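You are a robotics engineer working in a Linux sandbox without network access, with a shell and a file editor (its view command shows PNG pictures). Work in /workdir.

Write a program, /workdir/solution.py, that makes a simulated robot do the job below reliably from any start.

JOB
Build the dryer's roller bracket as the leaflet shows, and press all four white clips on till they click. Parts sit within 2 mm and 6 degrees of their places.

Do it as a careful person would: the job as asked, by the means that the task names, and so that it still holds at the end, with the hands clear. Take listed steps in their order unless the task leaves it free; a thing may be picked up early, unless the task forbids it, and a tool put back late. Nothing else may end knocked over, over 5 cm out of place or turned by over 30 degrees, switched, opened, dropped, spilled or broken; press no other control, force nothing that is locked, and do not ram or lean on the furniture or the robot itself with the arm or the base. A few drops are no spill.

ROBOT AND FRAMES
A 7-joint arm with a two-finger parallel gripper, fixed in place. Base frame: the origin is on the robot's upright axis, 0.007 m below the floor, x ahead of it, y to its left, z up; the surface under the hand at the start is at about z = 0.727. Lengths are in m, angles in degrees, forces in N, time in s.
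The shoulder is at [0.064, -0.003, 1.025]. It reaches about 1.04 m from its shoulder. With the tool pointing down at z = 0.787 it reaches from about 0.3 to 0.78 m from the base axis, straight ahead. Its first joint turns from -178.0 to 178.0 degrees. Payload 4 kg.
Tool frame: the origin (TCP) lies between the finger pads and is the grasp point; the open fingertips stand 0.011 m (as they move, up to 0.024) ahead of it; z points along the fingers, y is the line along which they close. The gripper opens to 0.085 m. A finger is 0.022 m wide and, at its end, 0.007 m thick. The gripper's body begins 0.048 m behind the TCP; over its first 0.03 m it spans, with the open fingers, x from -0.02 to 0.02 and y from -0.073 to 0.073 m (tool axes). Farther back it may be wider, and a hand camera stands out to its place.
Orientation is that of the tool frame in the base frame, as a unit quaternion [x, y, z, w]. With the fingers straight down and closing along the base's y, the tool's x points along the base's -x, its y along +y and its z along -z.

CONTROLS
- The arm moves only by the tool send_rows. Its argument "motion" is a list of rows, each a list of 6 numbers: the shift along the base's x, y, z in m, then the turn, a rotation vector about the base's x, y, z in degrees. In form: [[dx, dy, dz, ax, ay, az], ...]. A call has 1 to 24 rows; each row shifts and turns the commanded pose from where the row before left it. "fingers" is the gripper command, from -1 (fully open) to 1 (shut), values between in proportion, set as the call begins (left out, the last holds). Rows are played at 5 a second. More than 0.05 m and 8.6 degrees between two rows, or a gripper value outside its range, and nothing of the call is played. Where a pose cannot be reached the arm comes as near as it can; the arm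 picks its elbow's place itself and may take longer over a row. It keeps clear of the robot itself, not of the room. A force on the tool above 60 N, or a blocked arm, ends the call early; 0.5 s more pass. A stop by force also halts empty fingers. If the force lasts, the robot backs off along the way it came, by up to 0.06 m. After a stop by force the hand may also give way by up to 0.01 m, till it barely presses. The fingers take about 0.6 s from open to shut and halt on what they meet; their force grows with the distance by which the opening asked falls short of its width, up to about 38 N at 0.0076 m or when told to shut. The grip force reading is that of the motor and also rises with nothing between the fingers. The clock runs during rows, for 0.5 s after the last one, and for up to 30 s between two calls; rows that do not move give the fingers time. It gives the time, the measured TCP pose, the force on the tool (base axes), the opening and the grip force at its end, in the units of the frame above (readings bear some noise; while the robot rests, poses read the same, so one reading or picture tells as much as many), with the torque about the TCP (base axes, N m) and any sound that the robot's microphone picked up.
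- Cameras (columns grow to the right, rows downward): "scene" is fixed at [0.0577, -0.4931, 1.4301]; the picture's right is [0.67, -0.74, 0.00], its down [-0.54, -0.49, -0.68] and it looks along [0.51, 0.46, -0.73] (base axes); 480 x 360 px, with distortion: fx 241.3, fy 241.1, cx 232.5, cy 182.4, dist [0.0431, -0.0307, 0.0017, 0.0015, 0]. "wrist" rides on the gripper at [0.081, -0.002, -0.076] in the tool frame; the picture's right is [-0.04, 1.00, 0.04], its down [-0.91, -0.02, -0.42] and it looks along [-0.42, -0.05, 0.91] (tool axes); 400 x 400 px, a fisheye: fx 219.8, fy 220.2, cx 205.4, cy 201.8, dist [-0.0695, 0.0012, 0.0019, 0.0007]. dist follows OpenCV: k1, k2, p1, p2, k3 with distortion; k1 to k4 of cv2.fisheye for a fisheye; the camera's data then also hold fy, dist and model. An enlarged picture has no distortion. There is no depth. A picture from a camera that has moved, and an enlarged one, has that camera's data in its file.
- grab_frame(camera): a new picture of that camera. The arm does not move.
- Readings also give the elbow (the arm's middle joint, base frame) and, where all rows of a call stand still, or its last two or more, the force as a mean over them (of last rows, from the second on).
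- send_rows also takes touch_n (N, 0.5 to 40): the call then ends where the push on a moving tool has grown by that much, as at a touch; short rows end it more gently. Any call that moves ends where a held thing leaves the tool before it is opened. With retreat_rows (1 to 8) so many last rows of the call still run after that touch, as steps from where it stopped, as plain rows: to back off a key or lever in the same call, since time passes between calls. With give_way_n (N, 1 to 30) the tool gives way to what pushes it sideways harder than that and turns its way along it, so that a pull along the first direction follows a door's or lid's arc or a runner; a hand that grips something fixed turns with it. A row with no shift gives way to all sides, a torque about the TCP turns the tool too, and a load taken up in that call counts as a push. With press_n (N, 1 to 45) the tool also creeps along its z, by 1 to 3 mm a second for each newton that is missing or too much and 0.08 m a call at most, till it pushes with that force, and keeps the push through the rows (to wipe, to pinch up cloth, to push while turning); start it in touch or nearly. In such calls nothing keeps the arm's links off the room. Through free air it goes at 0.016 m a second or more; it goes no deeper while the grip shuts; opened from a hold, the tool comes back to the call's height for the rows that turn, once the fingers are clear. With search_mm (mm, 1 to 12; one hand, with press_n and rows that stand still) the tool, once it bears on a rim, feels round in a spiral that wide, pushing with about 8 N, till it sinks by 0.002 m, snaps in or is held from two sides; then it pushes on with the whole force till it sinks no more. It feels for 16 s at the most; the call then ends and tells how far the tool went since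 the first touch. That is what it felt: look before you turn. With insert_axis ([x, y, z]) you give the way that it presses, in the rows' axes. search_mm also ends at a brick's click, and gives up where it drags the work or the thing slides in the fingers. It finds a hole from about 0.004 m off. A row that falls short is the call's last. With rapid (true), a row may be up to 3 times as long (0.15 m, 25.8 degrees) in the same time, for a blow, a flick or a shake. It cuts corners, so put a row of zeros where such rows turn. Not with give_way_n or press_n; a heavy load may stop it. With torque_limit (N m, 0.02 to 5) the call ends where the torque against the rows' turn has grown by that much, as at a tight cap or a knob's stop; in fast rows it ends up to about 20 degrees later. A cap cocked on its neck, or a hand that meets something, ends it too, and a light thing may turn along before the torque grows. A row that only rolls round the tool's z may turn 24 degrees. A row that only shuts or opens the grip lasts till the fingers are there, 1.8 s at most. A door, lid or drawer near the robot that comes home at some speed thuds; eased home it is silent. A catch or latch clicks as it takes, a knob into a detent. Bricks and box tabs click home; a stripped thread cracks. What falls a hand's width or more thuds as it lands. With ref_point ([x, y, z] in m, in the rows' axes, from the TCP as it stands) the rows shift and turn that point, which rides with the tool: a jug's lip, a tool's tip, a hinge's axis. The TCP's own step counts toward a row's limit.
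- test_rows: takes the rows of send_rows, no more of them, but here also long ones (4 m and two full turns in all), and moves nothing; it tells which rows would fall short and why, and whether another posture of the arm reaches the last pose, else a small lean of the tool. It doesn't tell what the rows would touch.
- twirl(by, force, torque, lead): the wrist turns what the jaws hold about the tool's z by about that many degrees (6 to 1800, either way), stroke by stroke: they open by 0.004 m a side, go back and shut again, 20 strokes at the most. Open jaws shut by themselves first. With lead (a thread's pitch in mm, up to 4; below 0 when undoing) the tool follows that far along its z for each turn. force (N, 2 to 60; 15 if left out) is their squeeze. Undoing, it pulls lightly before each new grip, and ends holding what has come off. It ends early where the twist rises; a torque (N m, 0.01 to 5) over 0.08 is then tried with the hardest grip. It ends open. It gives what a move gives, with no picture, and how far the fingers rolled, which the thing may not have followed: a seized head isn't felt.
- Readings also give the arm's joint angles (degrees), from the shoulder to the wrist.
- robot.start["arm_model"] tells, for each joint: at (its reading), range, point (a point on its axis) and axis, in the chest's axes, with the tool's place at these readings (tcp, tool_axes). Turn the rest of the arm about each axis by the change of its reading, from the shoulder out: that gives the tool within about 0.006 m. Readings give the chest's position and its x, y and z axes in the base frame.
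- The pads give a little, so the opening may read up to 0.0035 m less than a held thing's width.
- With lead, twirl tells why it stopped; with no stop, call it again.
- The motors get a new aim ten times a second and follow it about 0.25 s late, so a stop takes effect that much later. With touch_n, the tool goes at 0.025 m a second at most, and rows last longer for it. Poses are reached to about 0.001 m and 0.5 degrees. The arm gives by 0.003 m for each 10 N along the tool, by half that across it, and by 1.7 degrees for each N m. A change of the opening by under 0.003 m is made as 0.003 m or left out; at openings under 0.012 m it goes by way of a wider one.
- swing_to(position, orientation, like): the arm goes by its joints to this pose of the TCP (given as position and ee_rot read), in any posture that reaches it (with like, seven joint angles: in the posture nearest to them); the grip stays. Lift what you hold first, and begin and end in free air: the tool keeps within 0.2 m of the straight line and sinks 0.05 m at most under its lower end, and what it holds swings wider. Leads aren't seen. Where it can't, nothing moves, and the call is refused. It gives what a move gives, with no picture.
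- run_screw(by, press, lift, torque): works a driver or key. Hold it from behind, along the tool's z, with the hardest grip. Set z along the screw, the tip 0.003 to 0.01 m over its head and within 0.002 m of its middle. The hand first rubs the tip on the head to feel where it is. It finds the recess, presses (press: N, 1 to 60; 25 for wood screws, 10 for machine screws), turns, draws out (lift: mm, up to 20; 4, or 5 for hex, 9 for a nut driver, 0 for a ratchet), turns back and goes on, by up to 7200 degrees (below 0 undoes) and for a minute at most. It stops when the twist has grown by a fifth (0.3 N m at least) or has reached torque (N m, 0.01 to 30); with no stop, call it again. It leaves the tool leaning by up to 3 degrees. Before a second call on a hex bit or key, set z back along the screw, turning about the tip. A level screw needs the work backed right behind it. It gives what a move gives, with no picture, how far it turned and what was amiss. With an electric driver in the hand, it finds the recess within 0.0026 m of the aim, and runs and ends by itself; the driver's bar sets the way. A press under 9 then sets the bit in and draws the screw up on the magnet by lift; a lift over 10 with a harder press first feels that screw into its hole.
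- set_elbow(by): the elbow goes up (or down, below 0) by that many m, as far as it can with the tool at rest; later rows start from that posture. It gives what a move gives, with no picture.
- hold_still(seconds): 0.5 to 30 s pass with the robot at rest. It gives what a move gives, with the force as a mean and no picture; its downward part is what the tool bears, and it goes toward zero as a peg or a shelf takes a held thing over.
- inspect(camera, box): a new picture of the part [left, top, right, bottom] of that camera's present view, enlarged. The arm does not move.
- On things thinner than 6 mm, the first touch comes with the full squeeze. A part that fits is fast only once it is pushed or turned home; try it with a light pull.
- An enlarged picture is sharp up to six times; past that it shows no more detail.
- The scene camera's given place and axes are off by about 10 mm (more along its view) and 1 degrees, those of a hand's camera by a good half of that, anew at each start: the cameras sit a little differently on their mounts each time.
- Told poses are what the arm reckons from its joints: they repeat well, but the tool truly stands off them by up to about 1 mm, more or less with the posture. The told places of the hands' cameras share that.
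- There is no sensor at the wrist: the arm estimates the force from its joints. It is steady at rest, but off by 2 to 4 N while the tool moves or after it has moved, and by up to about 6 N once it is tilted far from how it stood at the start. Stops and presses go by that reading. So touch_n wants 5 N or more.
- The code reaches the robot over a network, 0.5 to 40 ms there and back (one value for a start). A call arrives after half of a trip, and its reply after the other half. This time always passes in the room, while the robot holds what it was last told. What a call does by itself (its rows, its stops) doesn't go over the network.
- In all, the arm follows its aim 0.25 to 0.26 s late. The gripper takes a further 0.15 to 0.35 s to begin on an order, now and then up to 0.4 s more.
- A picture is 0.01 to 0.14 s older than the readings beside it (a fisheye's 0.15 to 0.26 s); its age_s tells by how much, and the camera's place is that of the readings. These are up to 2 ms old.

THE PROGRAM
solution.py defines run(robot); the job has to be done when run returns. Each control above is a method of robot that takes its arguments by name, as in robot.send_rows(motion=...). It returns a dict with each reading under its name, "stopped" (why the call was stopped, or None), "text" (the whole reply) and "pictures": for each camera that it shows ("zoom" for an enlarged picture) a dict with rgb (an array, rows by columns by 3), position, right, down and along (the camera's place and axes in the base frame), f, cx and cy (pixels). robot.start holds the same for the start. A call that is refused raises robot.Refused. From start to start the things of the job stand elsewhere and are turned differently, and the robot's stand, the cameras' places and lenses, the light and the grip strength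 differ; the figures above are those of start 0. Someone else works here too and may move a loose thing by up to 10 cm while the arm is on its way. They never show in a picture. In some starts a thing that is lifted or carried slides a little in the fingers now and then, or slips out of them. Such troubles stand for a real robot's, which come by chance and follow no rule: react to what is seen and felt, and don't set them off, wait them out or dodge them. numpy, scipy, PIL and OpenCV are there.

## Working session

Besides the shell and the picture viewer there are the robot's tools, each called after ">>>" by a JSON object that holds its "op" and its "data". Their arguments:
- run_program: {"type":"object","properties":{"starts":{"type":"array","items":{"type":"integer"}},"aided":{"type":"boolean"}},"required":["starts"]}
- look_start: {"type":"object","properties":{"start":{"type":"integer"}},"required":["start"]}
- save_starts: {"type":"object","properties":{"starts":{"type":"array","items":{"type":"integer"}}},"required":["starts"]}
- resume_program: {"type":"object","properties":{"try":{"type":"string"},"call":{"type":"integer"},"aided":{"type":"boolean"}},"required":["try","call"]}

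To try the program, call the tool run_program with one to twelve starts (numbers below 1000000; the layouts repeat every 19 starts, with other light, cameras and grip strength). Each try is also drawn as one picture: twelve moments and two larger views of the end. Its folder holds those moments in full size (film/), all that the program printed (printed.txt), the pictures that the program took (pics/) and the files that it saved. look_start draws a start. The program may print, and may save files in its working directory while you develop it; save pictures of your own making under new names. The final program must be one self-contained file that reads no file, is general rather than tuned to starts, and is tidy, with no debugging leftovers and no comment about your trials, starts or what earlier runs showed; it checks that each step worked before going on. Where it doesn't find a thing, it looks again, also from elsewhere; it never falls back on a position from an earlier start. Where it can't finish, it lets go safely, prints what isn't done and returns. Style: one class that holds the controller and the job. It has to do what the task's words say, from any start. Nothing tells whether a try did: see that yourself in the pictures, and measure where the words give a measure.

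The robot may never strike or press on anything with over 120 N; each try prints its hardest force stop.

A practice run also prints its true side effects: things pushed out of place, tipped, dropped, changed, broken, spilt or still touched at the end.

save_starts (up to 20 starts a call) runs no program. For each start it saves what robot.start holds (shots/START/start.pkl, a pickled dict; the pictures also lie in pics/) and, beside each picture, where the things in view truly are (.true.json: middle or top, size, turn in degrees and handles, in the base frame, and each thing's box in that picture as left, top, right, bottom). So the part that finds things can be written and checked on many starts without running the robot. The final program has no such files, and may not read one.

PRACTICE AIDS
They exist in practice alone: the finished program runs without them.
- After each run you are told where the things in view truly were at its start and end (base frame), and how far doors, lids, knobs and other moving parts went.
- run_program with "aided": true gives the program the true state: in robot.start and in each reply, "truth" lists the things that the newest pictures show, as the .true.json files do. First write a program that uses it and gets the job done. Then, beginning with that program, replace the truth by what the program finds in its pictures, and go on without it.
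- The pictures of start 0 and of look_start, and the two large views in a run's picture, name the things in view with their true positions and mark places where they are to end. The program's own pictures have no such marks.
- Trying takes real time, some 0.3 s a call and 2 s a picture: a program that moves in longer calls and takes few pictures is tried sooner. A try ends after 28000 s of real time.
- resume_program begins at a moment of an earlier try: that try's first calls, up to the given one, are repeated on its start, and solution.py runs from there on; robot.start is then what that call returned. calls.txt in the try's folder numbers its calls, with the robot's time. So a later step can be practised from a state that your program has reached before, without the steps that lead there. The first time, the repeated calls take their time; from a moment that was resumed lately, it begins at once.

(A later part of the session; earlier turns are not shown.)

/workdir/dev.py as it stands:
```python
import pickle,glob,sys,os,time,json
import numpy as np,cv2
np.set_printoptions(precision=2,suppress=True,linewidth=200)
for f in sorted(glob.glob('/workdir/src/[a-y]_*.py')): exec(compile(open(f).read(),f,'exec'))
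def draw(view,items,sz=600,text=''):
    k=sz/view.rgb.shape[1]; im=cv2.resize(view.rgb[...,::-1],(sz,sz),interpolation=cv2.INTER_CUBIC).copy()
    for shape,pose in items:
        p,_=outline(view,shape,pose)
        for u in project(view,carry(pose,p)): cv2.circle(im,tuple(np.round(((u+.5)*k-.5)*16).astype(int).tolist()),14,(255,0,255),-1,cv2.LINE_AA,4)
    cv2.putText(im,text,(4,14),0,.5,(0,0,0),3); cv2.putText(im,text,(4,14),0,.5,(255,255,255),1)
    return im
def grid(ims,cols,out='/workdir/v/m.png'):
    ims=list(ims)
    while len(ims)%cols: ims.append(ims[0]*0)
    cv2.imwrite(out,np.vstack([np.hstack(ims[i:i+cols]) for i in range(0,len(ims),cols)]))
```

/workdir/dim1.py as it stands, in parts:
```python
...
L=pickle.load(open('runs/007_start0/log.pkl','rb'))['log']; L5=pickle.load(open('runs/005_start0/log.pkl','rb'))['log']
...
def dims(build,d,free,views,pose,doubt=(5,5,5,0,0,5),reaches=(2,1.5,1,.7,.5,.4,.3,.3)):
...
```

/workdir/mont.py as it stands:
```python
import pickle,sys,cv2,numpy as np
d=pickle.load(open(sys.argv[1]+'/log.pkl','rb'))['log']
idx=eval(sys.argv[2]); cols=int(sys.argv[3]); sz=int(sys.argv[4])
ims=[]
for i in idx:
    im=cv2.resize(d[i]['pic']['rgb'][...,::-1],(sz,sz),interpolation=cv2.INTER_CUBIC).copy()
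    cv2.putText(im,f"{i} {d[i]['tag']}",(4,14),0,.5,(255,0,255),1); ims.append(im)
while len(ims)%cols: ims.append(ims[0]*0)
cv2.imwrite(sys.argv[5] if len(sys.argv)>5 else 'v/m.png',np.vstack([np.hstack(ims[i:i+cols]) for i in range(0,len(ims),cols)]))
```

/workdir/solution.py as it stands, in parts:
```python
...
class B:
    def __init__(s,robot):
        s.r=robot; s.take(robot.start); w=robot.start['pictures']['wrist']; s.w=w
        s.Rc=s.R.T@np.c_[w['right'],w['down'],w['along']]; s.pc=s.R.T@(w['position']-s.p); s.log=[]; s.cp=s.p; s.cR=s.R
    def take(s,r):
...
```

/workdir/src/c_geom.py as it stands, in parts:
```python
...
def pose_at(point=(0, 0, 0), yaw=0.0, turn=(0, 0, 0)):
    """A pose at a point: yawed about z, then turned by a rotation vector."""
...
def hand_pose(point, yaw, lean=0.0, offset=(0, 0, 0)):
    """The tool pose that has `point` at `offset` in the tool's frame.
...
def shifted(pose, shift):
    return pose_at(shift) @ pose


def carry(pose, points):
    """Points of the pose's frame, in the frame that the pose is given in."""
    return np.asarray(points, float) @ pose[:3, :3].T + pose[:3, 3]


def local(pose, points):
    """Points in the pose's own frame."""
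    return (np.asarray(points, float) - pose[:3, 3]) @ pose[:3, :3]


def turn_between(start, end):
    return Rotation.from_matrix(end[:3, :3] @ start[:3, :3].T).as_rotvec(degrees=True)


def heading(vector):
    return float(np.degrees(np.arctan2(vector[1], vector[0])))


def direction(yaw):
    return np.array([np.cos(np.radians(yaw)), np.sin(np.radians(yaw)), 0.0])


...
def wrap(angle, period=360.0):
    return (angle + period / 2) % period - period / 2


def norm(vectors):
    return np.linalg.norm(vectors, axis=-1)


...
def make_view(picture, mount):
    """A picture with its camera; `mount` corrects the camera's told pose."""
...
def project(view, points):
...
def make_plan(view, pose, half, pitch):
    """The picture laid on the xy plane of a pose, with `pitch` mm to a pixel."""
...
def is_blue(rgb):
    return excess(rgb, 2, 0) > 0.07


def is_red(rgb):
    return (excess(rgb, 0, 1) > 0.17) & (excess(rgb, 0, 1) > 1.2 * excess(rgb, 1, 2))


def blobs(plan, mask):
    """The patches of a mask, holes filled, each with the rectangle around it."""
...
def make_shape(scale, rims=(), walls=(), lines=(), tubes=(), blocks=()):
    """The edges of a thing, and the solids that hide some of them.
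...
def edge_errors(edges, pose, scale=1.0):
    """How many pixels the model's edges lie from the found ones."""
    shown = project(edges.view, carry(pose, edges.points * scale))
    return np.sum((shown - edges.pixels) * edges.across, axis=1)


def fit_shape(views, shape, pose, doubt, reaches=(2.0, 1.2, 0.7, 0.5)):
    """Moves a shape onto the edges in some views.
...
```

View /workdir/v/m.png

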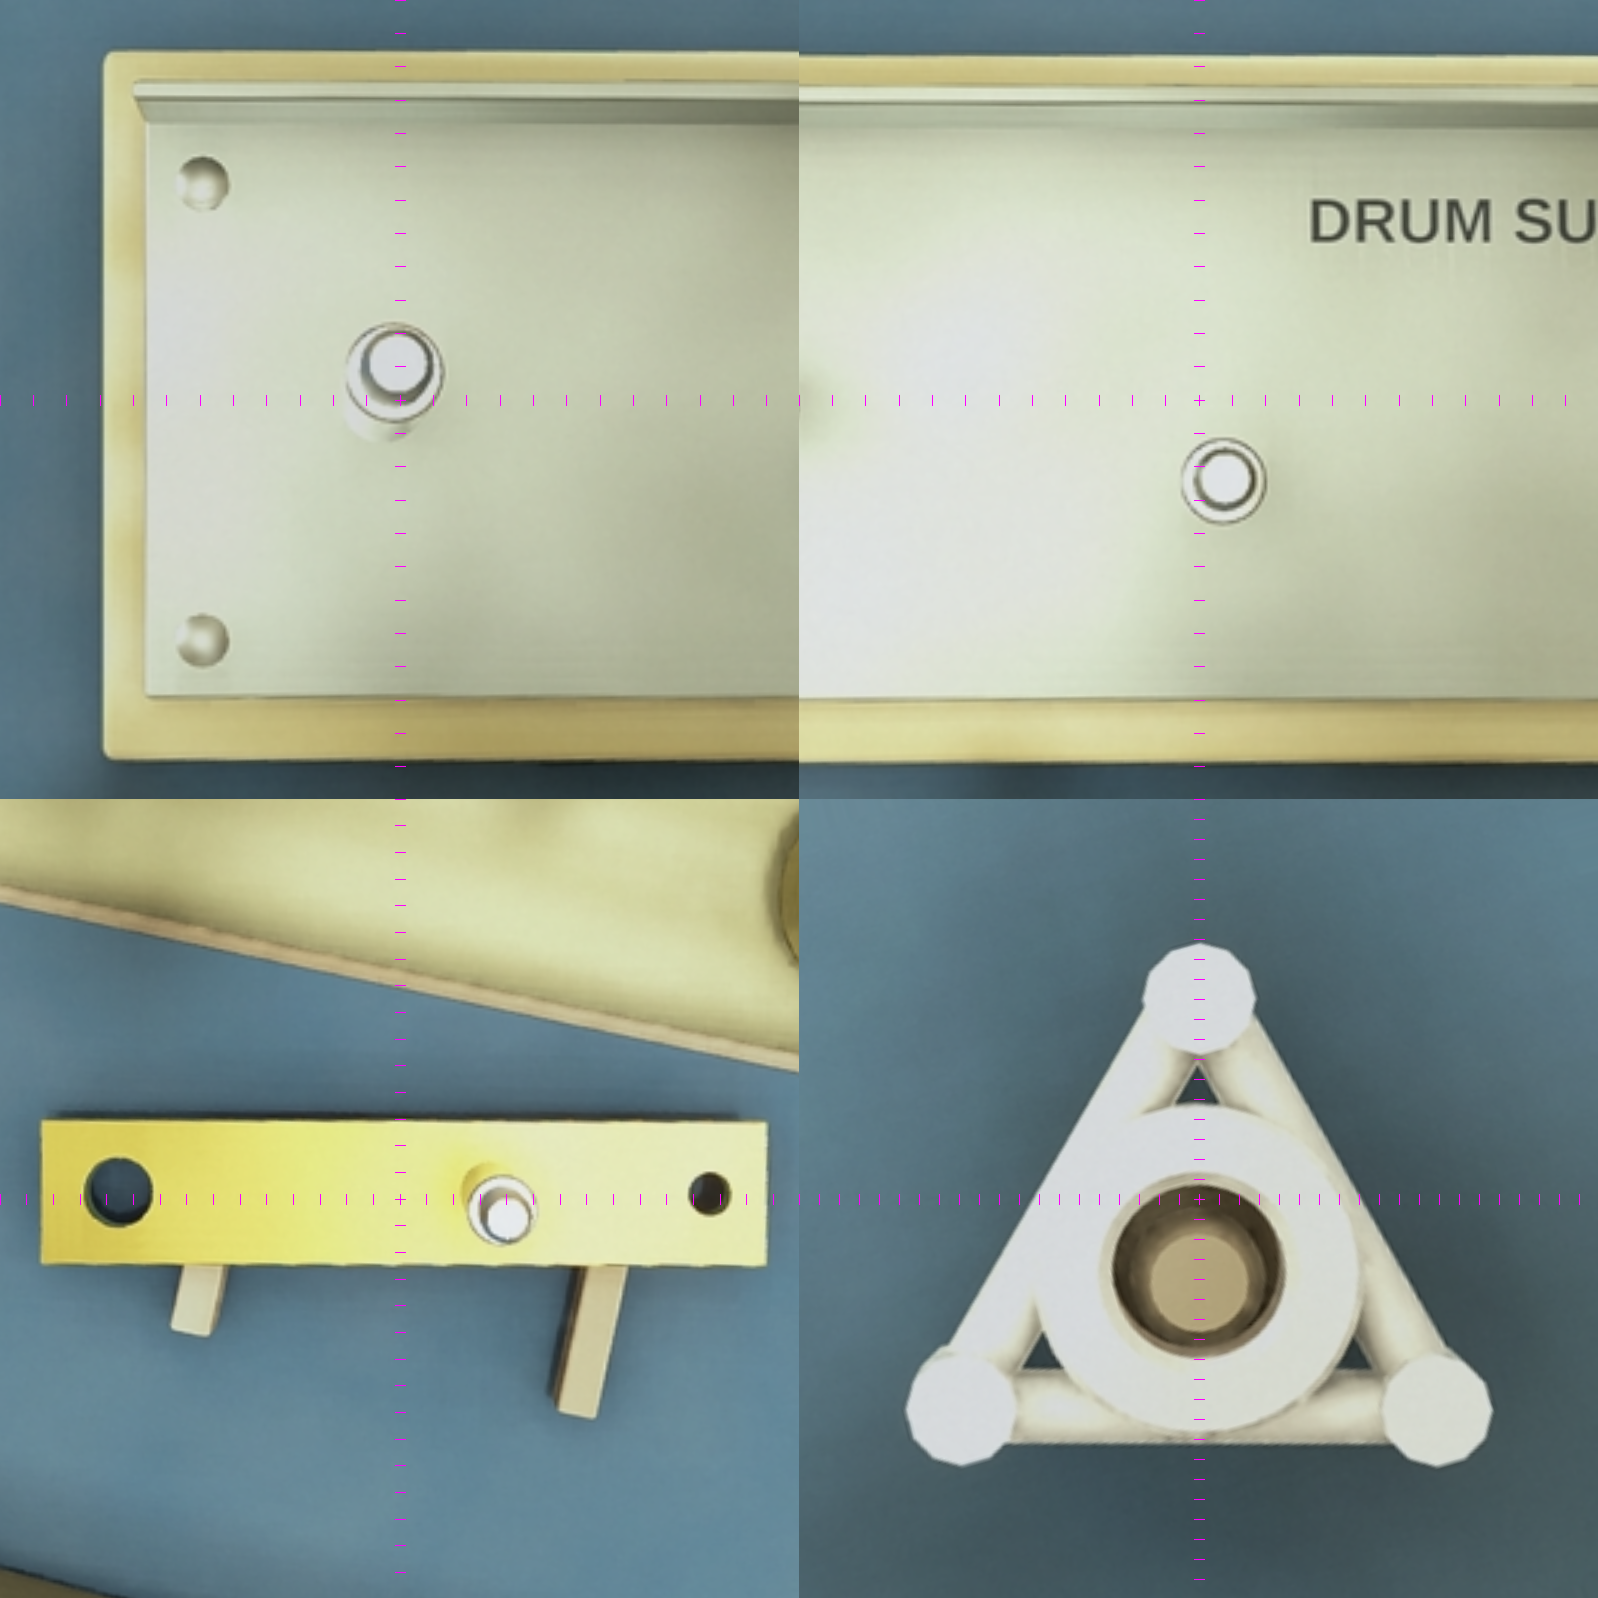

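```bash
cd /workdir; cat > dim2.py <<'E'
from dim1 import *
M=np.load('M0.npy')
V=lambda L,idx:[make_view(L[i]['pic'],M) for i in idx]
def rect(x0,x1,y0,y1,z): c=[(x0,y0,z),(x1,y0,z),(x1,y1,z),(x0,y1,z)]; return [(c[i-1],c[i]) for i in range(4)]
def bracket(bx=159,by=53,bz=15,px=153,py=43,pz=18.3,fy=42,fz=31,sx=118,sy=0,vx=-50.7,vy=-10.4,nx=58.3,sh=57.5,st=67.2,vh=34,vt=43.6,nh=30,nt=39,R=5.7,r=4.05,rt=3.1,cx=144.6,cy1=33,cy2=-34.8,cr=3.9,cz=19,nR=8,nr=3,nrt=2,ch=1.7):
    rims=[];walls=[];tubes=[]
    for x,y,h,t,a,b,c in ((-sx,sy,sh,st,R,r,rt),(sx,sy,sh,st,R,r,rt),(vx,vy,vh,vt,R,r,rt),(nx,vy,nh,nt,nR,nr,nrt)):
        rims+=[(x,y,a,pz),(x,y,a,h),(x,y,c,t),(x,y,b,h)]; walls+=[(x,y,a,pz,h),(x,y,b,h,t-ch)]; tubes+=[(x,y,-1,a,0,h),(x,y,-1,b,0,t-1)]
    rims+=[(x,y,cr,cz) for x in(-cx,cx) for y in (cy1,cy2)]
    return make_shape(S,rims,walls,rect(-bx,bx,-by,by,bz)+rect(-px,px,-py,fy,pz)+[((-px,fy,fz),(px,fy,fz))],tubes,[((-px,fy,0),(px,fy+2,fz))])
ims=[]
vs=V(L,range(21,37)); sh,p=dims(bracket,{k:v for k,v in zip(bracket.__code__.co_varnames,bracket.__defaults__)},'bx by bz px py pz fy fz sx sy vx vy nx sh st vh vt nh nt R r rt cx cy1 cy2 cr cz nR nr nrt',vs,pose_at((694.5,145.3,739.2),-92),(5,5,0,0,0,5))
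ims+=[draw(vs[i],[(sh,p)],500) for i in (1,2,5,9)]
def arm(l=67.4,w=13.4,t=3.7,bx=-52,br=6.4,sx=57,sr=3.9,x=15,R=5.7,r=4.05,rt=3.1,h=25.6,top=35):
    return make_shape(S,[(bx,0,br,t),(sx,0,sr,t),(x,0,R,t),(x,0,R,h),(x,0,r,h),(x,0,rt,top)],[(x,0,R,t,h),(x,0,r,h,top-1.7)],rect(-l,l,-w,w,t),[(x,0,-1,R,0,h),(x,0,-1,r,0,top-1)])
vs=V(L,range(14,21)); sh,p=dims(arm,{k:v for k,v in zip(arm.__code__.co_varnames,arm.__defaults__)},'l w t bx br sx sr x R r rt h top',vs,pose_at((546,150.5,747.1),103),(5,5,0,0,0,5))
ims+=[draw(vs[i],[(sh,p)],500) for i in (1,4)]
def clip(a=13.6,pr=2.7,br=1.75,bz=2.9,R=8.1,r=4.25,h=5.8,rz=5.1,Rz=5.7):
    c=[direction(90+120*i) for i in range(3)]
    lines=[(c[i-1]*a*.85+c[i-2]*a*.15-c[i]*br+UP*bz,c[i-1]*a*.15+c[i-2]*a*.85-c[i]*br+UP*bz) for i in range(3)]
    return make_shape(S,[(*(d[:2]*a),pr,h) for d in c]+[(0,0,R,Rz),(0,0,r,rz)],[],lines,[(0,0,r,R,0,rz)])
vs=V(L,range(10,14)); sh,p=dims(clip,{k:v for k,v in zip(clip.__code__.co_varnames,clip.__defaults__)},'a pr br bz R r h rz Rz',vs,pose_at((597.6,424,747.1),-73),(5,5,0,0,0,5))
ims+=[draw(vs[i],[(sh,p)],500) for i in (0,1)]
def bush(R=10.15,Rt=9.8,rt=7.1,r=6.4,h=11.7):
    return make_shape(S,[(0,0,R,h-.3),(0,0,rt,h),(0,0,R,.3)],[(0,0,R,0,h)],[],[(0,0,r,R,0,h-.3)])
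vs=V(L5,(9,10)); sh,p=dims(bush,{k:v for k,v in zip(bush.__code__.co_varnames,bush.__defaults__)},'R rt h',vs,pose_at((457.5,371.5,727.4)),(5,5,2,0,0,0))
ims+=[draw(vs[i],[(sh,p)],500) for i in (0,1)]
def roller(R=28,Rz=19.7,w=20.3,wz=21,hub=10.8,hz=21,r=6.3,rz=20.3):
    return make_shape(S,[(0,0,R,Rz),(0,0,w,wz),(0,0,hub,hz),(0,0,r,rz),(0,0,R,1.3)],[(0,0,R,1.3,Rz)],[],[(0,0,r,R,0,Rz)])
vs=V(L5,(11,12)); sh,p=dims(roller,{k:v for k,v in zip(roller.__code__.co_varnames,roller.__defaults__)},'R Rz w wz hub hz r rz',vs,pose_at((456.5,500.5,727.4)),(5,5,0,0,0,0))
ims+=[draw(vs[i],[(sh,p)],500) for i in (1,)]
def pulley(R=23.6,Rz=19.2,w=21,r=6.3,rz=18.7,lz=1):
    return make_shape(S,[(0,0,R,Rz),(0,0,r,rz),(0,0,R,lz)],[(0,0,w,2,Rz)],[],[(0,0,r,w,0,Rz-1),(0,0,r+1,R,Rz-2,Rz)])
vs=V(L5,(13,14)); sh,p=dims(pulley,{k:v for k,v in zip(pulley.__code__.co_varnames,pulley.__defaults__)},'R Rz w r rz lz',vs,pose_at((465.5,237.5,727.4)),(5,5,0,0,0,0))
ims+=[draw(vs[i],[(sh,p)],500) for i in (1,)]
grid(ims,4)
vs=V(L,range(10)); sh,p=dims(washer,dict(R=12.9,r=6.3,zo=1.9,zi=1.9),'R r zo zi',vs,pose_at((535.5,292.5,749.2)),(5,5,2,0,0,0))
T={}
for s in range(19):
    t=json.load(open(f'shots/{s}/pics/000_scene.true.json'))['things']; b=[x for x in t if 'bracket' in x['name']][0]; k=b['size'][0]/.318
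    for x in t:
        if not x['tilt']: T.setdefault(x['name'],[]).append(np.r_[np.array(x['size'])/k,(np.array(x['foot_top_z'])-b['foot_top_z'][0])/k]*1000)
for k,v in T.items():
    v=np.array(v); print(k,v[v[:,3]>-5].mean(0),v[v[:,3]<-5].mean(0) if (v[:,3]<-5).any() else '')
E
python3 dim2.py
```

```text
{'bx': 158.85, 'by': 52.82, 'bz': 16.26, 'px': 152.02, 'py': 43.0, 'pz': 19.92, 'fy': 41.71, 'fz': 33.67, 'sx': 117.51, 'sy': 0.14, 'vx': -49.97, 'vy': -11.31, 'nx': 59.62, 'sh': 58.38, 'st': 67.33, 'vh': 34.17, 'vt': 44.3, 'nh': 31.84, 'nt': 40.69, 'R': 5.71, 'r': 4.01, 'rt': 3.04, 'cx': 143.52, 'cy1': 32.0, 'cy2': -34.61, 'cr': 3.77, 'cz': 21.21, 'nR': 7.64, 'nr': 2.84, 'nrt': 1.97, 'ch': 1.7} [694.16 145.77 739.2 ] -92.07 off [0.17 0.22 0.15] [0.79, 0.83, 0.68, 0.85, 0.8, 0.78, 0.64, 0.74, 0.78, 0.83, 0.75, 0.76, 0.78, 0.87, 0.75, 0.82]
{'l': 67.5, 'w': 13.51, 't': 3.36, 'bx': -53.11, 'br': 6.27, 'sx': 56.97, 'sr': 3.84, 'x': 16.37, 'R': 5.75, 'r': 4.01, 'rt': 3.07, 'h': 25.76, 'top': 34.8} [546.26 150.16 747.1 ] 102.79 off [0.34 0.17 0.13] [0.88, 0.9, 0.89, 0.96, 0.91, 0.93, 0.95]
{'a': 13.52, 'pr': 2.68, 'br': 2.15, 'bz': 2.97, 'R': 8.2, 'r': 4.25, 'h': 5.8, 'rz': 5.1, 'Rz': 5.37} [597.43 423.92 747.1 ] -73.08 off [0.08 0.09 0.07] [0.86, 0.91, 0.93, 0.92]
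{'R': 10.06, 'Rt': 9.8, 'rt': 6.87, 'r': 6.4, 'h': 11.56} [457.82 371.16 727.58] 0.0 off [0.11 0.13 0.01] [0.98, 0.94]
{'R': 27.83, 'Rz': 19.96, 'w': 20.17, 'wz': 21.54, 'hub': 10.56, 'hz': 21.52, 'r': 6.11, 'rz': 20.8} [456.47 499.44 727.4 ] 0.0 off [0.12 0.08 0.18] [0.97, 0.86]
{'R': 23.36, 'Rz': 18.93, 'w': 20.56, 'r': 5.99, 'rz': 18.83, 'lz': 1.84} [465.88 236.88 727.4 ] 0.0 off [0.11 0.12 0.02] [0.81, 0.66]
{'R': 13.04, 'r': 6.2, 'zo': 1.95, 'zi': 1.81} [535.47 292.58 749.22] -0.0 off [0.25 0.35 0.14] [0.95, 0.94, 0.89, 0.95, 0.97, 0.92, 0.91, 0.84, 0.99, 0.9]
dryer roller bracket [318.   106.    67.24   0.    67.29] 
bronze bushing [20.28 20.28 11.66  0.   11.54] [ 20.42  20.42  11.55 -11.69   0.  ]
red fiber washer [25.95 25.95  2.01  9.7  12.06] 
black drum roller [56.03 56.03 21.26  0.   21.26] [ 55.99  55.99  21.13 -11.57   9.85]
idler arm [134.9   26.84  34.86   7.7   42.56] 
yellow idler pulley [47.26 47.26 19.34  0.   19.34] [ 47.1   47.1   19.36 -11.6    7.68]
white retaining clip [30.8  26.84  6.01  7.7  13.51] 
```

View /workdir/v/m.png

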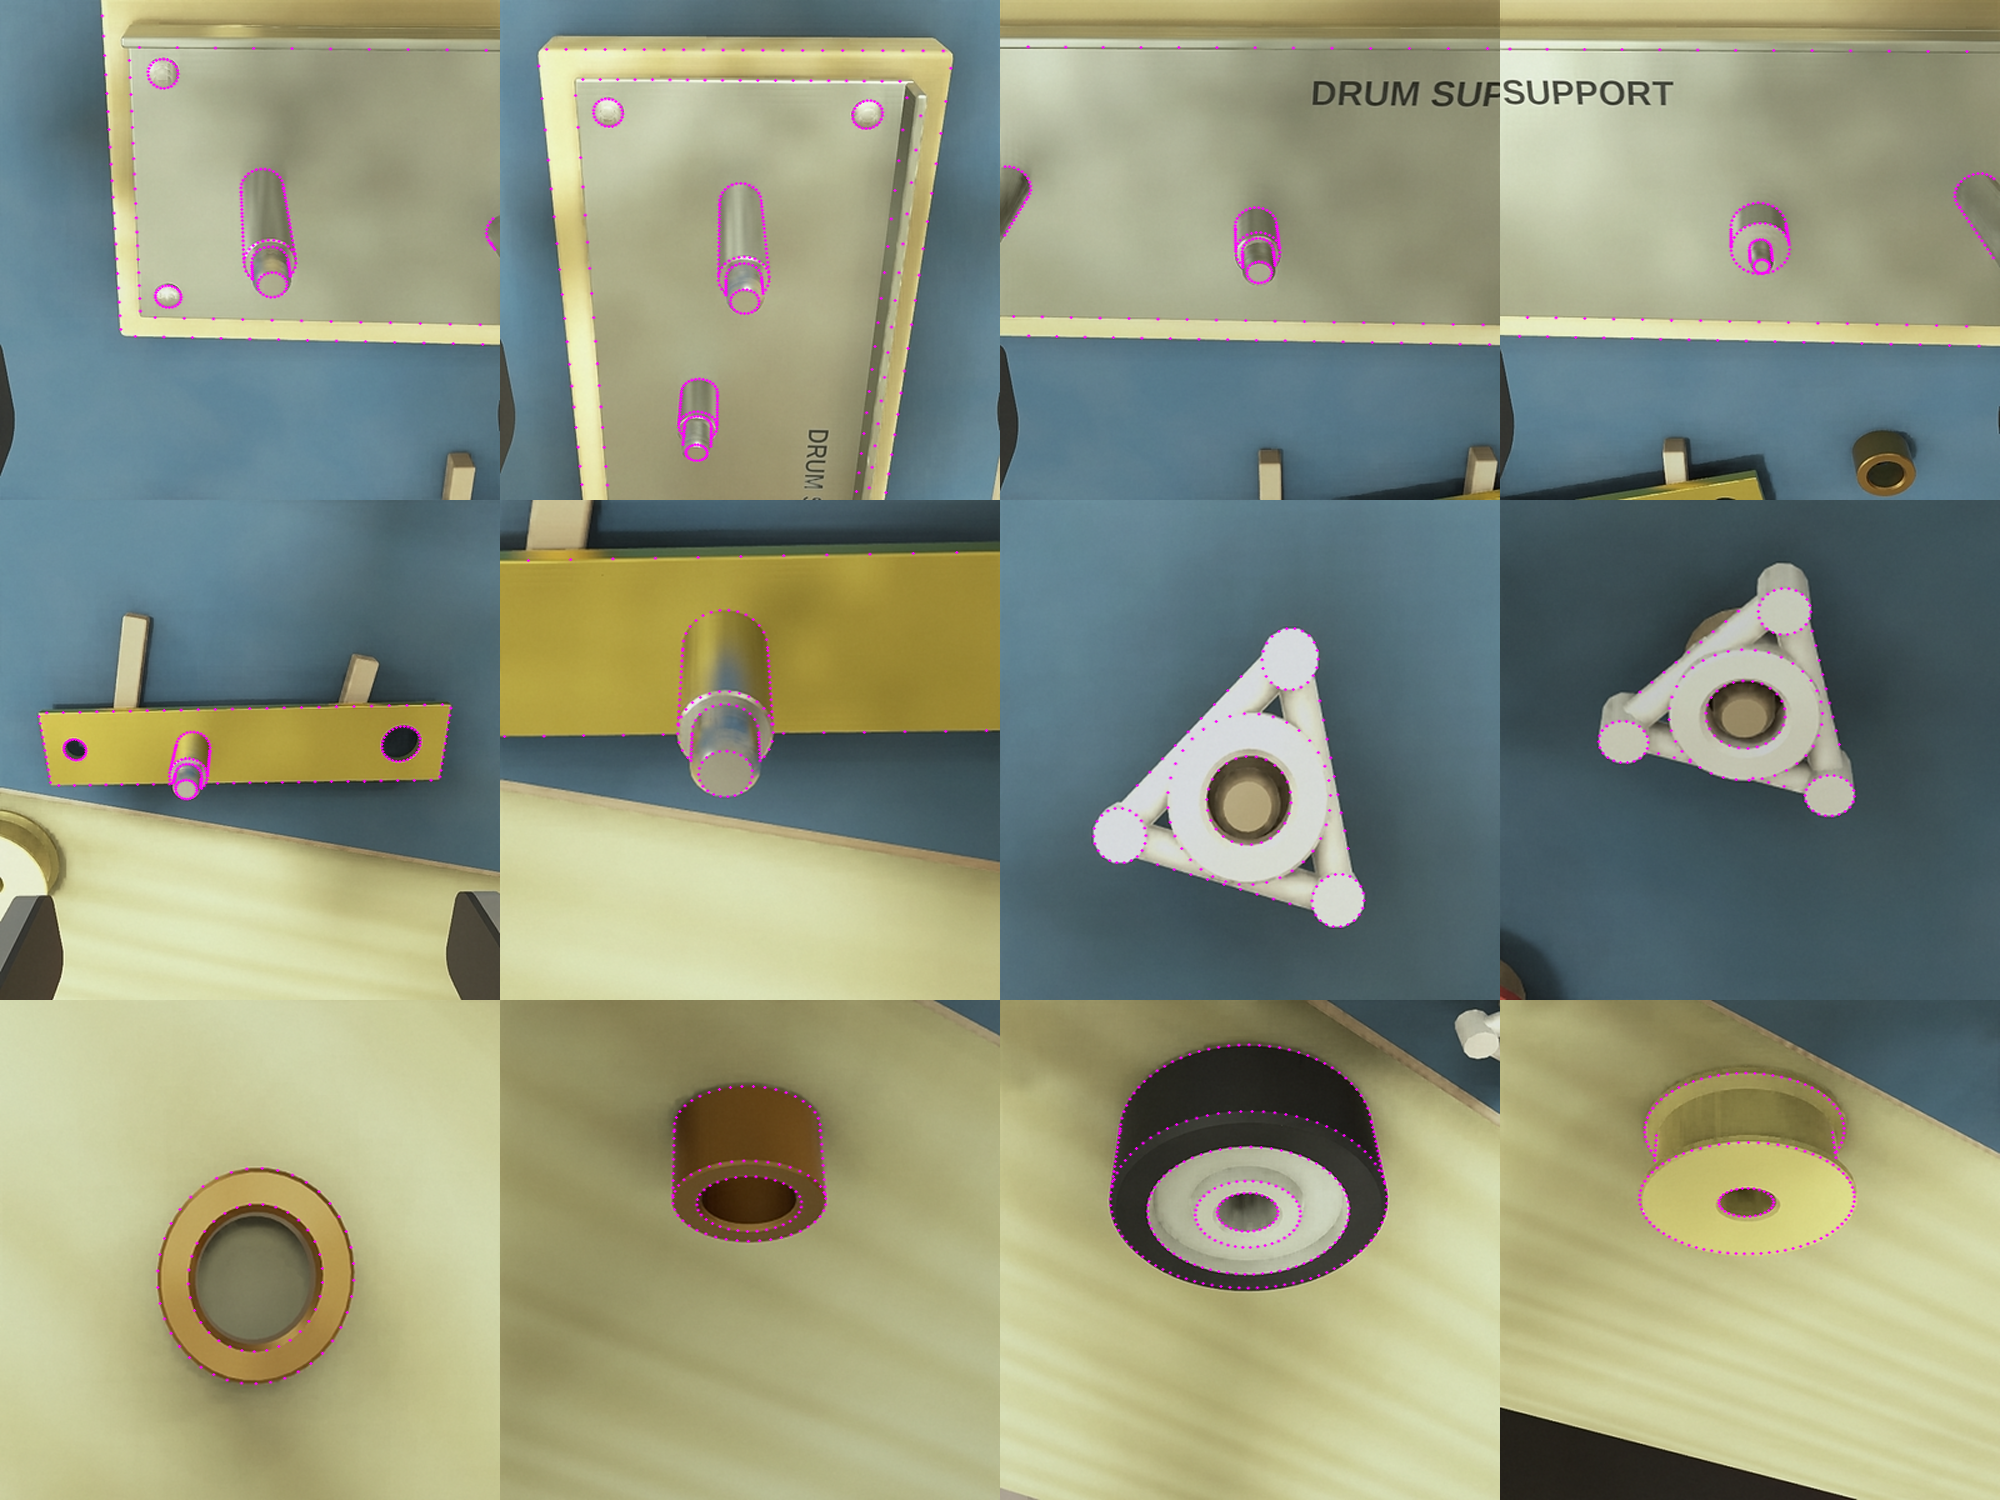

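```bash
cd /workdir/src; cat > b_const.py <<'E'
UP = np.array([0.0, 0.0, 1.0])
STILL = [0.0] * 6
EDGE_STEP = 1.2  # the change of contrast per pixel that counts as half an edge

MAT_HEIGHT_GUESS = 735.0
TRAVEL_HEIGHT = 88.0  # of the fingertips above the mat
FULL_OPENING = 85.0
FINGER_HALF_WIDTH = 11.0
FINGERTIPS = ((0, 13, 26, 43, 58, 72, 85), (24.0, 24.1, 23.7, 21.9, 19.2, 15.5, 10.8))  # opening: reach

# The kit's measures, to be multiplied by the scale that calibration finds.
MAT_THICKNESS = 12.0
WASHER_PEG = 10.0
E
cat > d_shapes.py <<'E'

# ---------------------------------------------------------------- the kit

def rectangle(half_length, near, far, z):
    corners = [(-half_length, near, z), (half_length, near, z), (half_length, far, z), (-half_length, far, z)]
    return [(corners[k - 1], corners[k]) for k in range(4)]


def stepped_post(x, y, foot, shoulder, radius=5.95, tip=4.15):
    top = shoulder + 9.2
    return dict(rims=[(x, y, radius, foot), (x, y, radius, shoulder), (x, y, tip, shoulder), (x, y, tip - 1, top)],
                walls=[(x, y, radius, foot, shoulder), (x, y, tip, shoulder, top - 1.8)],
                tubes=[(x, y, -1, radius, 0, shoulder), (x, y, -1, tip, 0, top - 1)])


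def joined(*pieces):
    return {key: [item for piece in pieces for item in piece.get(key, ())]
            for key in ("rims", "walls", "lines", "tubes", "blocks")}


def make_kit(scale):
    """The edge models of the bracket and its parts, each standing on z = 0."""
    corners = [14 * direction(90 + 120 * k) for k in range(3)]
    drawings = dict(
        bracket=joined(
            stepped_post(-122, 0, 20.6, 60.6), stepped_post(122, 0, 20.6, 60.6),
            stepped_post(-52, -12, 20.6, 36.8), stepped_post(62, -12, 20.6, 32.9, 7.95, 2.95),
            dict(rims=[(x, y, 3.9, 22) for x in (-149, 149) for y in (-36, 33)],
                 lines=rectangle(164.85, -54.8, 54.8, 16.9) + rectangle(157.8, -44.7, 43.2, 20.6)
                 + [((-157.8, 43.2, 35), (157.8, 43.2, 35))],
                 blocks=[((-158, 43.2, 0), (158, 45.5, 35))])),
        arm=joined(
            stepped_post(0, 0, 3.5, 26.8),
            dict(rims=[(-72, 0, 6.5, 3.5), (42, 0, 4, 3.5)],
                 lines=list(np.array(rectangle(70, -14, 14, 3.5)) - (17, 0, 0)),
                 blocks=[((-87, -14, 0), (53, 14, 3.5))])),
        bushing=dict(rims=[(0, 0, 10.45, 11.7), (0, 0, 7.1, 12), (0, 0, 10.45, 0.3)],
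                     walls=[(0, 0, 10.45, 0, 12)], tubes=[(0, 0, 6.3, 10.45, 0.3, 11.7)]),
        washer=dict(rims=[(0, 0, 13.5, 2), (0, 0, 6.4, 1.9), (0, 0, 13.5, 0.3)],
                    tubes=[(0, 0, 6.4, 13.6, 0.2, 2.1)]),
        roller=dict(rims=[(0, 0, 28.9, 20.5), (0, 0, 20.9, 22), (0, 0, 11, 22), (0, 0, 6.3, 21.3), (0, 0, 28.9, 1.4)],
                    walls=[(0, 0, 28.9, 1.4, 20.5)], tubes=[(0, 0, 6.3, 28.9, 1.4, 20.5)]),
        pulley=dict(rims=[(0, 0, 24.3, 19.7), (0, 0, 6.25, 19.4), (0, 0, 24.3, 1.9)],
                    walls=[(0, 0, 21.3, 2, 18)], tubes=[(0, 0, 6.25, 21.3, 0, 19), (0, 0, 7, 24.3, 18, 19.7)]),
        clip=dict(rims=[(x, y, 2.78, 6) for x, y, _ in corners] + [(0, 0, 8.5, 5.6), (0, 0, 4.4, 5.3)],
                  lines=[[corners[k - 1] * share + corners[k - 2] * (1 - share) - corners[k] * 0.15 + 3 * UP
                          for share in (0.15, 0.85)] for k in range(3)],
                  tubes=[(0, 0, 4.4, 8.5, 0, 5.3)] + [(x, y, -1, 2.78, 0, 6) for x, y, _ in corners]))
    return {kind: make_shape(scale, **drawing) for kind, drawing in drawings.items()}

E
cat > f_ctrl.py <<'E'

# ---------------------------------------------------------------- the job

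class BracketBuilder:
    """Drives the arm and builds the bracket."""

    def __init__(self, robot):
        self.robot = robot
        self.reading = self.hand = None
        self.note(robot.start)
        self.mount = np.eye(4)
        self.lens = make_view(robot.start["pictures"]["wrist"], self.mount)
        self.camera = np.linalg.inv(self.hand) @ self.lens.told
        model = robot.start["arm_model"]
        joints = np.array(model["point"]) * 1000
        self.shoulder = np.array(robot.start["chest position"]) * 1000 + (*joints[0, :2], joints[1, 2])
        self.arm_length = norm(joints[3] - joints[1]) + norm(joints[5] - joints[3])
        self.hand_length = norm(np.array(model["tcp"]) * 1000 - joints[5])
        self.scale = 1.0
        self.kit = make_kit(self.scale)
        self.mat = SimpleNamespace(pose=pose_at(MAT_HEIGHT_GUESS * UP), length=0.0, width=0.0)

    # ------------------------------------------------------------ moving

    def note(self, reply):
        self.reading = reply
        self.hand = pose_at(np.array(reply["position"]) * 1000)
        self.hand[:3, :3] = Rotation.from_quat(reply["ee_rot"]).as_matrix()
        return reply

    @property
    def opening(self):
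        return self.reading["opening"] * 1000

    @property
    def level(self):
        return self.mat.pose[2, 3]

    def bearing(self, point):
        return heading(point - self.shoulder)

    def slack(self, hand):
        """How much farther the arm could stretch at this pose."""
        return self.arm_length - norm(carry(hand, -self.hand_length * UP) - self.shoulder)

    def send(self, rows, opening=None, **options):
        """Plays rows of shifts and turns; tells whether they ran to their end."""
        if opening is not None:
            options["fingers"] = float(np.clip(1 - 2 * opening / FULL_OPENING, -1, 1))
        rows = np.array(rows, float) / (1000, 1000, 1000, 1, 1, 1)
        for first in range(0, len(rows), 24):
            if self.note(self.robot.send_rows(motion=rows[first:first + 24].tolist(), **options))["stopped"]:
                return False
        return True

    def rows_between(self, start, goal, pace):
        """Rows along a straight line that never wind the wrist through its stop."""
        ends = []
        for pose in (start, goal):
            bearing = self.bearing(pose[:3, 3])
            ends.append(bearing + wrap(heading(pose[:3, 1]) + 90 - bearing))
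        roll = ends[1] - ends[0]
        lean = turn_between(start, pose_at(yaw=-roll) @ goal)
        shift = goal[:3, 3] - start[:3, 3]
        count = int(max(norm(shift) / pace, (abs(roll) + norm(lean)) / 8.4)) + 1
        turns = [pose_at(yaw=roll * share) @ pose_at(turn=lean * share) for share in np.linspace(0, 1, count + 1)]
        return [np.r_[shift / count, turn_between(a, b)] for a, b in zip(turns, turns[1:])]

    def move(self, *goals, pace=35.0, rest=1, **options):
        rows = [row for start, goal in zip((self.hand,) + goals, goals)
                for row in self.rows_between(start, goal, pace)]
        return self.send(rows + [STILL] * rest, **options)

    def raised(self, hand):
        """The pose lifted, if need be, till the fingers pass over everything on the mat."""
        lowest = carry(hand, [(side, 0, 24) for side in (-FINGER_HALF_WIDTH, FINGER_HALF_WIDTH)])[:, 2].min()
        return shifted(hand, max(self.level + TRAVEL_HEIGHT - lowest, 0) * UP)

    def travel(self, goal, **options):
        """Goes up, across and down to a pose."""
        stops = [self.raised(pose) for pose in (self.hand, goal) if self.raised(pose)[2, 3] > pose[2, 3] + 3]
        self.move(*stops, goal, rest=2, **options)
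        if norm(goal[:3, 3] - self.hand[:3, 3]) > 3 and not self.move(goal, rest=2):
            raise RuntimeError("the arm is blocked: " + self.reading["stopped"])

    def swing(self, goal):
        """Goes to a pose in free air with the elbow up and the wrist unwound."""
        bearing = self.bearing(goal[:3, 3])
        like = [bearing, 30, 0, 80, 0, 60, wrap(heading(goal[:3, 1]) + 90 - bearing)]
        self.note(self.robot.swing_to(position=(goal[:3, 3] / 1000).tolist(), like=like,
                                      orientation=Rotation.from_matrix(goal[:3, :3]).as_quat().tolist()))
        self.send([STILL])

    # ------------------------------------------------------------ looking

    def above(self, point, distance, yaw, lean):
        """The tool pose that has the camera straight above a point."""
        return hand_pose(point + distance * UP, yaw, lean, (self.camera @ self.mount)[:3, 3])

    def wide_view(self):
        return make_view(self.robot.grab_frame(camera="wrist")["pictures"]["wrist"], self.mount)

    def close_view(self, point, radius):
        """An enlarged picture of what lies within `radius` of a point."""
        self.lens.pose = self.hand @ self.camera @ self.mount
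        size = np.array(self.lens.rgb.shape[1::-1])
        half = int(np.clip(self.lens.focal[0] * np.arctan2(radius, norm(point - self.lens.pose[:3, 3])), 33, 150))
        left, top = np.clip(project(self.lens, point) - half, 0, size - 2 * half).astype(int).tolist()
        reply = self.robot.inspect(camera="wrist", box=[left, top, left + 2 * half, top + 2 * half])
        return make_view(reply["pictures"]["zoom"], self.mount)

    def overview(self, bearing):
        """A wide picture of the table from high up, and its plan."""
        spot = np.r_[self.shoulder[:2], self.level] + 560 * direction(bearing)
        self.swing(self.above(spot, 440, bearing, 18))
        view = self.wide_view()
        return view, make_plan(view, pose_at(spot), 640, 2.0)

    def find_mat(self):
        """Finds the blue mat; returns the places of the red patches on it."""
        self.move(shifted(self.hand, max(self.level + 330 - self.hand[2, 3], 0) * UP), opening=FULL_OPENING)
        bearings = [0, -55, 55, -110, 110]
        for _ in range(8):
            if not bearings:
                break
            bearing = bearings.pop(0)
            view, plan = self.overview(bearing)
            reds = [blob.pose[:3, 3] for blob in blobs(plan, is_red(plan.rgb)) if 16 < blob.width <= blob.length < 42]
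            for mat in sorted(blobs(plan, ndimage.binary_opening(is_blue(plan.rgb), iterations=2)),
                              key=lambda blob: -blob.area)[:3]:
                washers = [red for red in reds if depth_in(mat, red) > 0]
                if mat.area < 50000 or not washers:
                    continue
                if abs(self.bearing(mat.pose[:3, 3]) - bearing) < 9:
                    self.mat = mat
                    return washers
                bearings.insert(0, self.bearing(mat.pose[:3, 3]))
                break
        raise RuntimeError("the mat with the parts was not found")

    def calibrate(self, washer):
        """Finds the camera's mount, the mat's height and the kit's scale from views of a washer."""
        bearing = self.bearing(washer)
        start = np.r_[np.zeros(6), washer + WASHER_PEG * UP, 0.97]
        doubt = np.array([8, 8, 10, 0.8, 0.8, 0.8, 50, 50, 12, 0.04])
        state, sightings = start, []

        def errors(values):
            parts = [(values - start) / doubt]
            for edges in sightings:
                edges.view.pose = edges.view.told @ pose_at(values[:3], turn=values[3:6])
                parts.append(edges.weight * edge_errors(edges, pose_at(values[6:9]), values[9]) / edges.per_mm)
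            return np.concatenate(parts)

        for roll, lean, offset in CALIBRATION_VIEWS:
            goal = hand_pose(state[6:9], bearing + roll, lean, offset)
            if roll:
                self.swing(goal)
            else:
                self.move(goal, rest=2)
            edges = washer_edges(self.close_view(state[6:9], 24 if len(sightings) > 3 else 42), state[6:9], state[9])
            if edges is not None:
                sightings.append(edges)
                state = least_squares(errors, state, x_scale=doubt, loss="soft_l1", f_scale=0.3).x
                self.mount = pose_at(state[:3], turn=state[3:6])
            elif not sightings:
                return False
        self.trace("calibration", state, len(sightings), np.std(errors(state)[10:]))  # DEBUG
        if len(sightings) < len(CALIBRATION_VIEWS) - 1 or np.std(errors(state)[10:]) > 0.6:
            self.mount = np.eye(4)
            return False
        self.scale = float(state[9])
        self.kit = make_kit(self.scale)
        self.mat.pose[2, 3] = state[8] - WASHER_PEG * self.scale
        return True

E
cat >> b_const.py <<'E'

# Roll and lean of the hand, and where the washer then lies in the tool's frame.
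CALIBRATION_VIEWS = (
    (0, 0, (50, 0, 150)), (0, 0, (0, 0, 80)), (-100, 0, (0, 0, 80)), (100, 0, (0, 0, 80)),
    (1, 0, (80, 0, 80)), (0, 0, (30, 60, 80)), (0, 0, (30, -60, 80)), (0, 28, (0, 0, 90)),
    (0, -18, (0, 0, 85)))
E
cat > e_detect.py <<'E'

# ---------------------------------------------------------------- finding things

def depth_in(mat, points):
    """How far inside the mat's rim some points lie."""
    return np.min((mat.length / 2, mat.width / 2) - np.abs(local(mat.pose, points)[..., :2]), axis=-1)


def washer_edges(view, point, scale):
    """The edges, at scale 1, of the washer nearest a point; None if there is none."""
    plan = make_plan(view, pose_at(point), 60, 0.5)
    reds = [blob for blob in blobs(plan, is_red(plan.rgb)) if 19 < blob.width <= blob.length < 38]
    if not reds:
        return None
    red = min(reds, key=lambda blob: norm(blob.pose[:3, 3] - point))
    guess = plan.eye + (red.pose[:3, 3] - plan.eye) * 27.4 * scale / red.width - UP
    fit = fit_shape([view], make_kit(scale)["washer"], pose_at(guess), (5, 5, 8, 0, 0, 0))
    if fit.score < 0.6:
        return None
    fit.edges[0].points = fit.edges[0].points / scale
    return fit.edges[0]

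E
cd ..; cat > build.py <<'E'
"""python3 build.py [final | extra_file] : joins src/* into solution.py; lines ending in '# DEBUG' and dbg.py are left out of the final one"""
import glob,sys
src=''.join(open(f).read() for f in sorted(glob.glob('/workdir/src/[a-y]_*.py')))
if sys.argv[1:]==['final']:
    src=''.join(l for l in src.splitlines(True) if '# DEBUG' not in l)
else:
    src+='\n'+open('/workdir/dbg.py').read()+''.join(open(f).read() for f in sys.argv[1:])
compile(src,'solution.py','exec'); open('/workdir/solution.py','w').write(src); print(len(src.splitlines()),'lines')
E
sed -i "s|^for f in sorted(glob.*|exec(compile(''.join(open(f).read() for f in sorted(glob.glob('/workdir/src/[a-y]_*.py'))),'/workdir/solution.py','exec'))|" dev.py
cat > dbg.py <<'E'
import pickle, sys, time
np.set_printoptions(precision=2, suppress=True, linewidth=220, legacy='1.25')
LOG = []; TXT = open('log.txt', 'w'); CALLS = [0]; TRUTH = [[]]
def _trace(self, *a):
    print(f"[{CALLS[0]} {self.reading['time']:.0f}s p{len(LOG)-1}]", *[round(x, 2) if isinstance(x, float) else x for x in a], file=TXT, flush=True)
BracketBuilder.trace = _trace
class Spy:
    def __init__(s, r): s.r = r; s.start = r.start; s.Refused = r.Refused; s.last = r.start; s.calls = open('moves.txt', 'w')
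    def __getattr__(s, n):
        def f(**k):
            r = getattr(s.r, n)(**k); CALLS[0] += 1
            fr = sys._getframe(1); st = []
            while fr and len(st) < 5: st.append(fr.f_code.co_name); fr = fr.f_back
            if 'position' in r:
                s.last = r
                std = ('time','position','ee_rot','ft_force','wrist_torque','opening','gripper_force','joint','elbow','chest','mean force')
                print(CALLS[0], '<'.join(x for x in st if x not in ('send','move','run'))[:28], len(k.get('motion', [])), np.sum(k.get('motion', [[0]*6]), 0)[:3] * 1000, {a: b for a, b in k.items() if a not in ('motion','like','orientation','position')} or '', np.array(r['position']) * 1000, 'F', r['ft_force'], 'op', round(r['opening'] * 1000, 1), r['gripper_force'], np.round(r['joint angles']).astype(int), [l[:150] for l in r['text'].split('\n') if not l.startswith(std)] or '', file=s.calls, flush=True)
            for c, p in r.get('pictures', {}).items():
                TRUTH[0] = r.get('truth') or []
                LOG.append(dict(tag=st[1], pic=p, reading={a: s.last[a] for a in ('position','ee_rot','opening')}, truth=r.get('truth'), call=CALLS[0], fits=[]))
            return r
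        return f
def dump(**k): pickle.dump(dict(log=LOG, **k), open('log.pkl', 'wb'))
E
cat > x_collect.py <<'E'
def run(robot):
    b = BracketBuilder(Spy(robot))
    try:
        w = b.find_mat(); b.trace(b.mat.pose[:3, 3], b.mat.length, b.mat.width, len(w))
        w.sort(key=lambda p: norm(p - b.mat.pose[:3, 3]))
        ok = b.calibrate(w[0])
        t = [x for x in robot.start['truth'] if 'bracket' in x['name']][0]
        print(ok, 'scale', round(b.scale * 330, 1), t['size'][0], 'level', round(b.level, 1), t['foot_top_z'][0])
        b.travel(b.raised(b.hand))
        m = b.mat.pose
        if (m[:3, 3] - b.shoulder) @ m[:3, 1] < 0: m = m @ pose_at(yaw=180)
        b.mat.pose = m; yaw = heading(m[:3, 1])
        for y, xs in ((-170, (-400, -200, 0, 200, 380)), (30, (300, 100, -100, -300))):
            for x in xs:
                p = carry(m, (x, y, 0)); b.travel(b.above(p, 330, yaw, 10)); b.close_view(p, 140)
        b.overview(b.bearing(m[:3, 3]))
        p = carry(m, (240, 250, 140)); b.travel(b.above(carry(m, (240, -20, 0)), 400, yaw, 55)); b.close_view(p, 200)
    finally: dump(mount=b.mount, mat=b.mat, scale=b.scale, truth=robot.start['truth'])
E
python3 build.py x_collect.py
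```

```text
643 lines
```

>>> {"op": "run_program", "data": {"starts": [1], "aided": true}}

```text
start 1: the program ran to its end; ended at 73 s after 49 calls; force stops 0; side effects: none; picture: runs/008_start1/film.png
truly, at the start (base frame, m): dryer roller bracket middle [0.689, 0.116, 0.763], turned -77.0 degrees; bronze bushing middle [0.468, 0.211, 0.724], turned 75.0 degrees; red fiber washer middle [0.511, 0.274, 0.74], turned 115.0 degrees; black drum roller middle [0.427, 0.379, 0.728], turned 46.0 degrees; red fiber washer middle [0.504, 0.336, 0.74], turned 116.0 degrees; bronze bushing middle [0.588, 0.121, 0.735], turned 101.0 degrees; red fiber washer middle [0.558, -0.129, 0.74], turned -92.0 degrees; black drum roller middle [0.623, -0.263, 0.74], turned -174.0 degrees; red fiber washer middle [0.566, -0.192, 0.74], turned 101.0 degrees; bronze bushing middle [0.569, 0.23, 0.735], turned -29.0 degrees; idler arm middle [0.56, 0.059, 0.755], turned 103.0 degrees; red fiber washer middle [0.519, 0.207, 0.74], turned 88.0 degrees; yellow idler pulley middle [0.704, -0.18, 0.739], turned -123.0 degrees; white retaining clip middle [0.57, 0.342, 0.74], turned -75.0 degrees; white retaining clip middle [0.631, -0.18, 0.74], turned -67.0 degrees; white retaining clip middle [0.493, 0.399, 0.74], turned -73.0 degrees
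truly, at the end (base frame, m): dryer roller bracket middle [0.689, 0.116, 0.763], turned -77.0 degrees; bronze bushing middle [0.468, 0.211, 0.724], turned 75.0 degrees; red fiber washer middle [0.511, 0.274, 0.74], turned 115.0 degrees; black drum roller middle [0.427, 0.379, 0.728], turned 46.0 degrees; red fiber washer middle [0.504, 0.336, 0.74], turned 116.0 degrees; bronze bushing middle [0.588, 0.121, 0.735], turned 101.0 degrees; red fiber washer middle [0.558, -0.129, 0.74], turned -92.0 degrees; black drum roller middle [0.623, -0.263, 0.74], turned -174.0 degrees; red fiber washer middle [0.566, -0.192, 0.74], turned 101.0 degrees; bronze bushing middle [0.569, 0.23, 0.735], turned -29.0 degrees; idler arm middle [0.56, 0.059, 0.755], turned 103.0 degrees; red fiber washer middle [0.519, 0.207, 0.74], turned 88.0 degrees; yellow idler pulley middle [0.704, -0.18, 0.739], turned -123.0 degrees; white retaining clip middle [0.57, 0.342, 0.74], turned -75.0 degrees; white retaining clip middle [0.631, -0.18, 0.74], turned -67.0 degrees; white retaining clip middle [0.57, -0.256, 0.74], turned -101.0 degrees
True scale 317.8 0.318 level 729.3 0.729
```

```bash
cd /workdir; R=$(ls -d runs/* | tail -1); cat $R/log.txt; cut -c1-200 $R/moves.txt | head -8; du -sh $R; df -h . | tail -1; python3 mont.py $R "range(-12,0)" 4 400
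```

```text
[4 10s p0] [647.37  87.63 735.  ] 768.03 283.33 5
[25 45s p9] calibration [ -0.65  -3.11   6.51  -0.24   0.02  -0.52 519.14 206.37 738.97   0.96] 9 0.26
1 find_mat<<module> 2 [ 0.   0.  10.7] {'fingers': -1.0} [ 457.1  -49.8 1065.4] F [-0.5, -0.5, -1.5] op 85.2 0.0 [120 -43  80  90  43  96 143] 
2 swing<overview<find_mat<<mod 0 [0 0 0]  [ 566.8    5.5 1076.9] F [-1.8, -1.1, 0.9] op 85.2 0.0 [ -7  15 -10  87   4  61  -4] 
3 swing<overview<find_mat 1 [0. 0. 0.]  [ 566.7    5.5 1077. ] F [-1.7, -1.1, 1.0] op 85.2 0.0 [ -7  15 -10  87   4  61  -4] 
5 calibrate<<module> 10 [ -92.03  187.21 -182.  ]  [473.9 192.  894.5] F [1.0, -0.2, 0.7] op 85.2 0.1 [ 12  31 -19  97  12  54 -11] 
7 calibrate<<module> 5 [ 45.9   14.18 -70.01]  [519.6 206.3 824.3] F [-0.2, -1.4, -0.2] op 85.2 0.0 [ 14  42 -16  92  14  49 -11] 
9 swing<calibrate<<module><_ru 0 [0 0 0]  [519.8 207.4 826. ] F [-1.4, -0.2, 0.1] op 85.2 0.1 [ 26  40   2  92  -2  48 -98] 
10 swing<calibrate<<module> 1 [0. 0. 0.]  [519.8 207.3 825.8] F [-1.3, -0.2, 0.2] op 85.2 0.1 [ 26  40   2  92  -2  48 -98] 
12 swing<calibrate<<module><_ru 0 [0 0 0]  [519.  206.3 825.5] F [1.1, -1.0, 0.5] op 85.2 0.0 [ 18  41 -10  92   9  48  93] 
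21M	runs/008_start1
/dev/vda        252G  1.5G   80G   2% /
```

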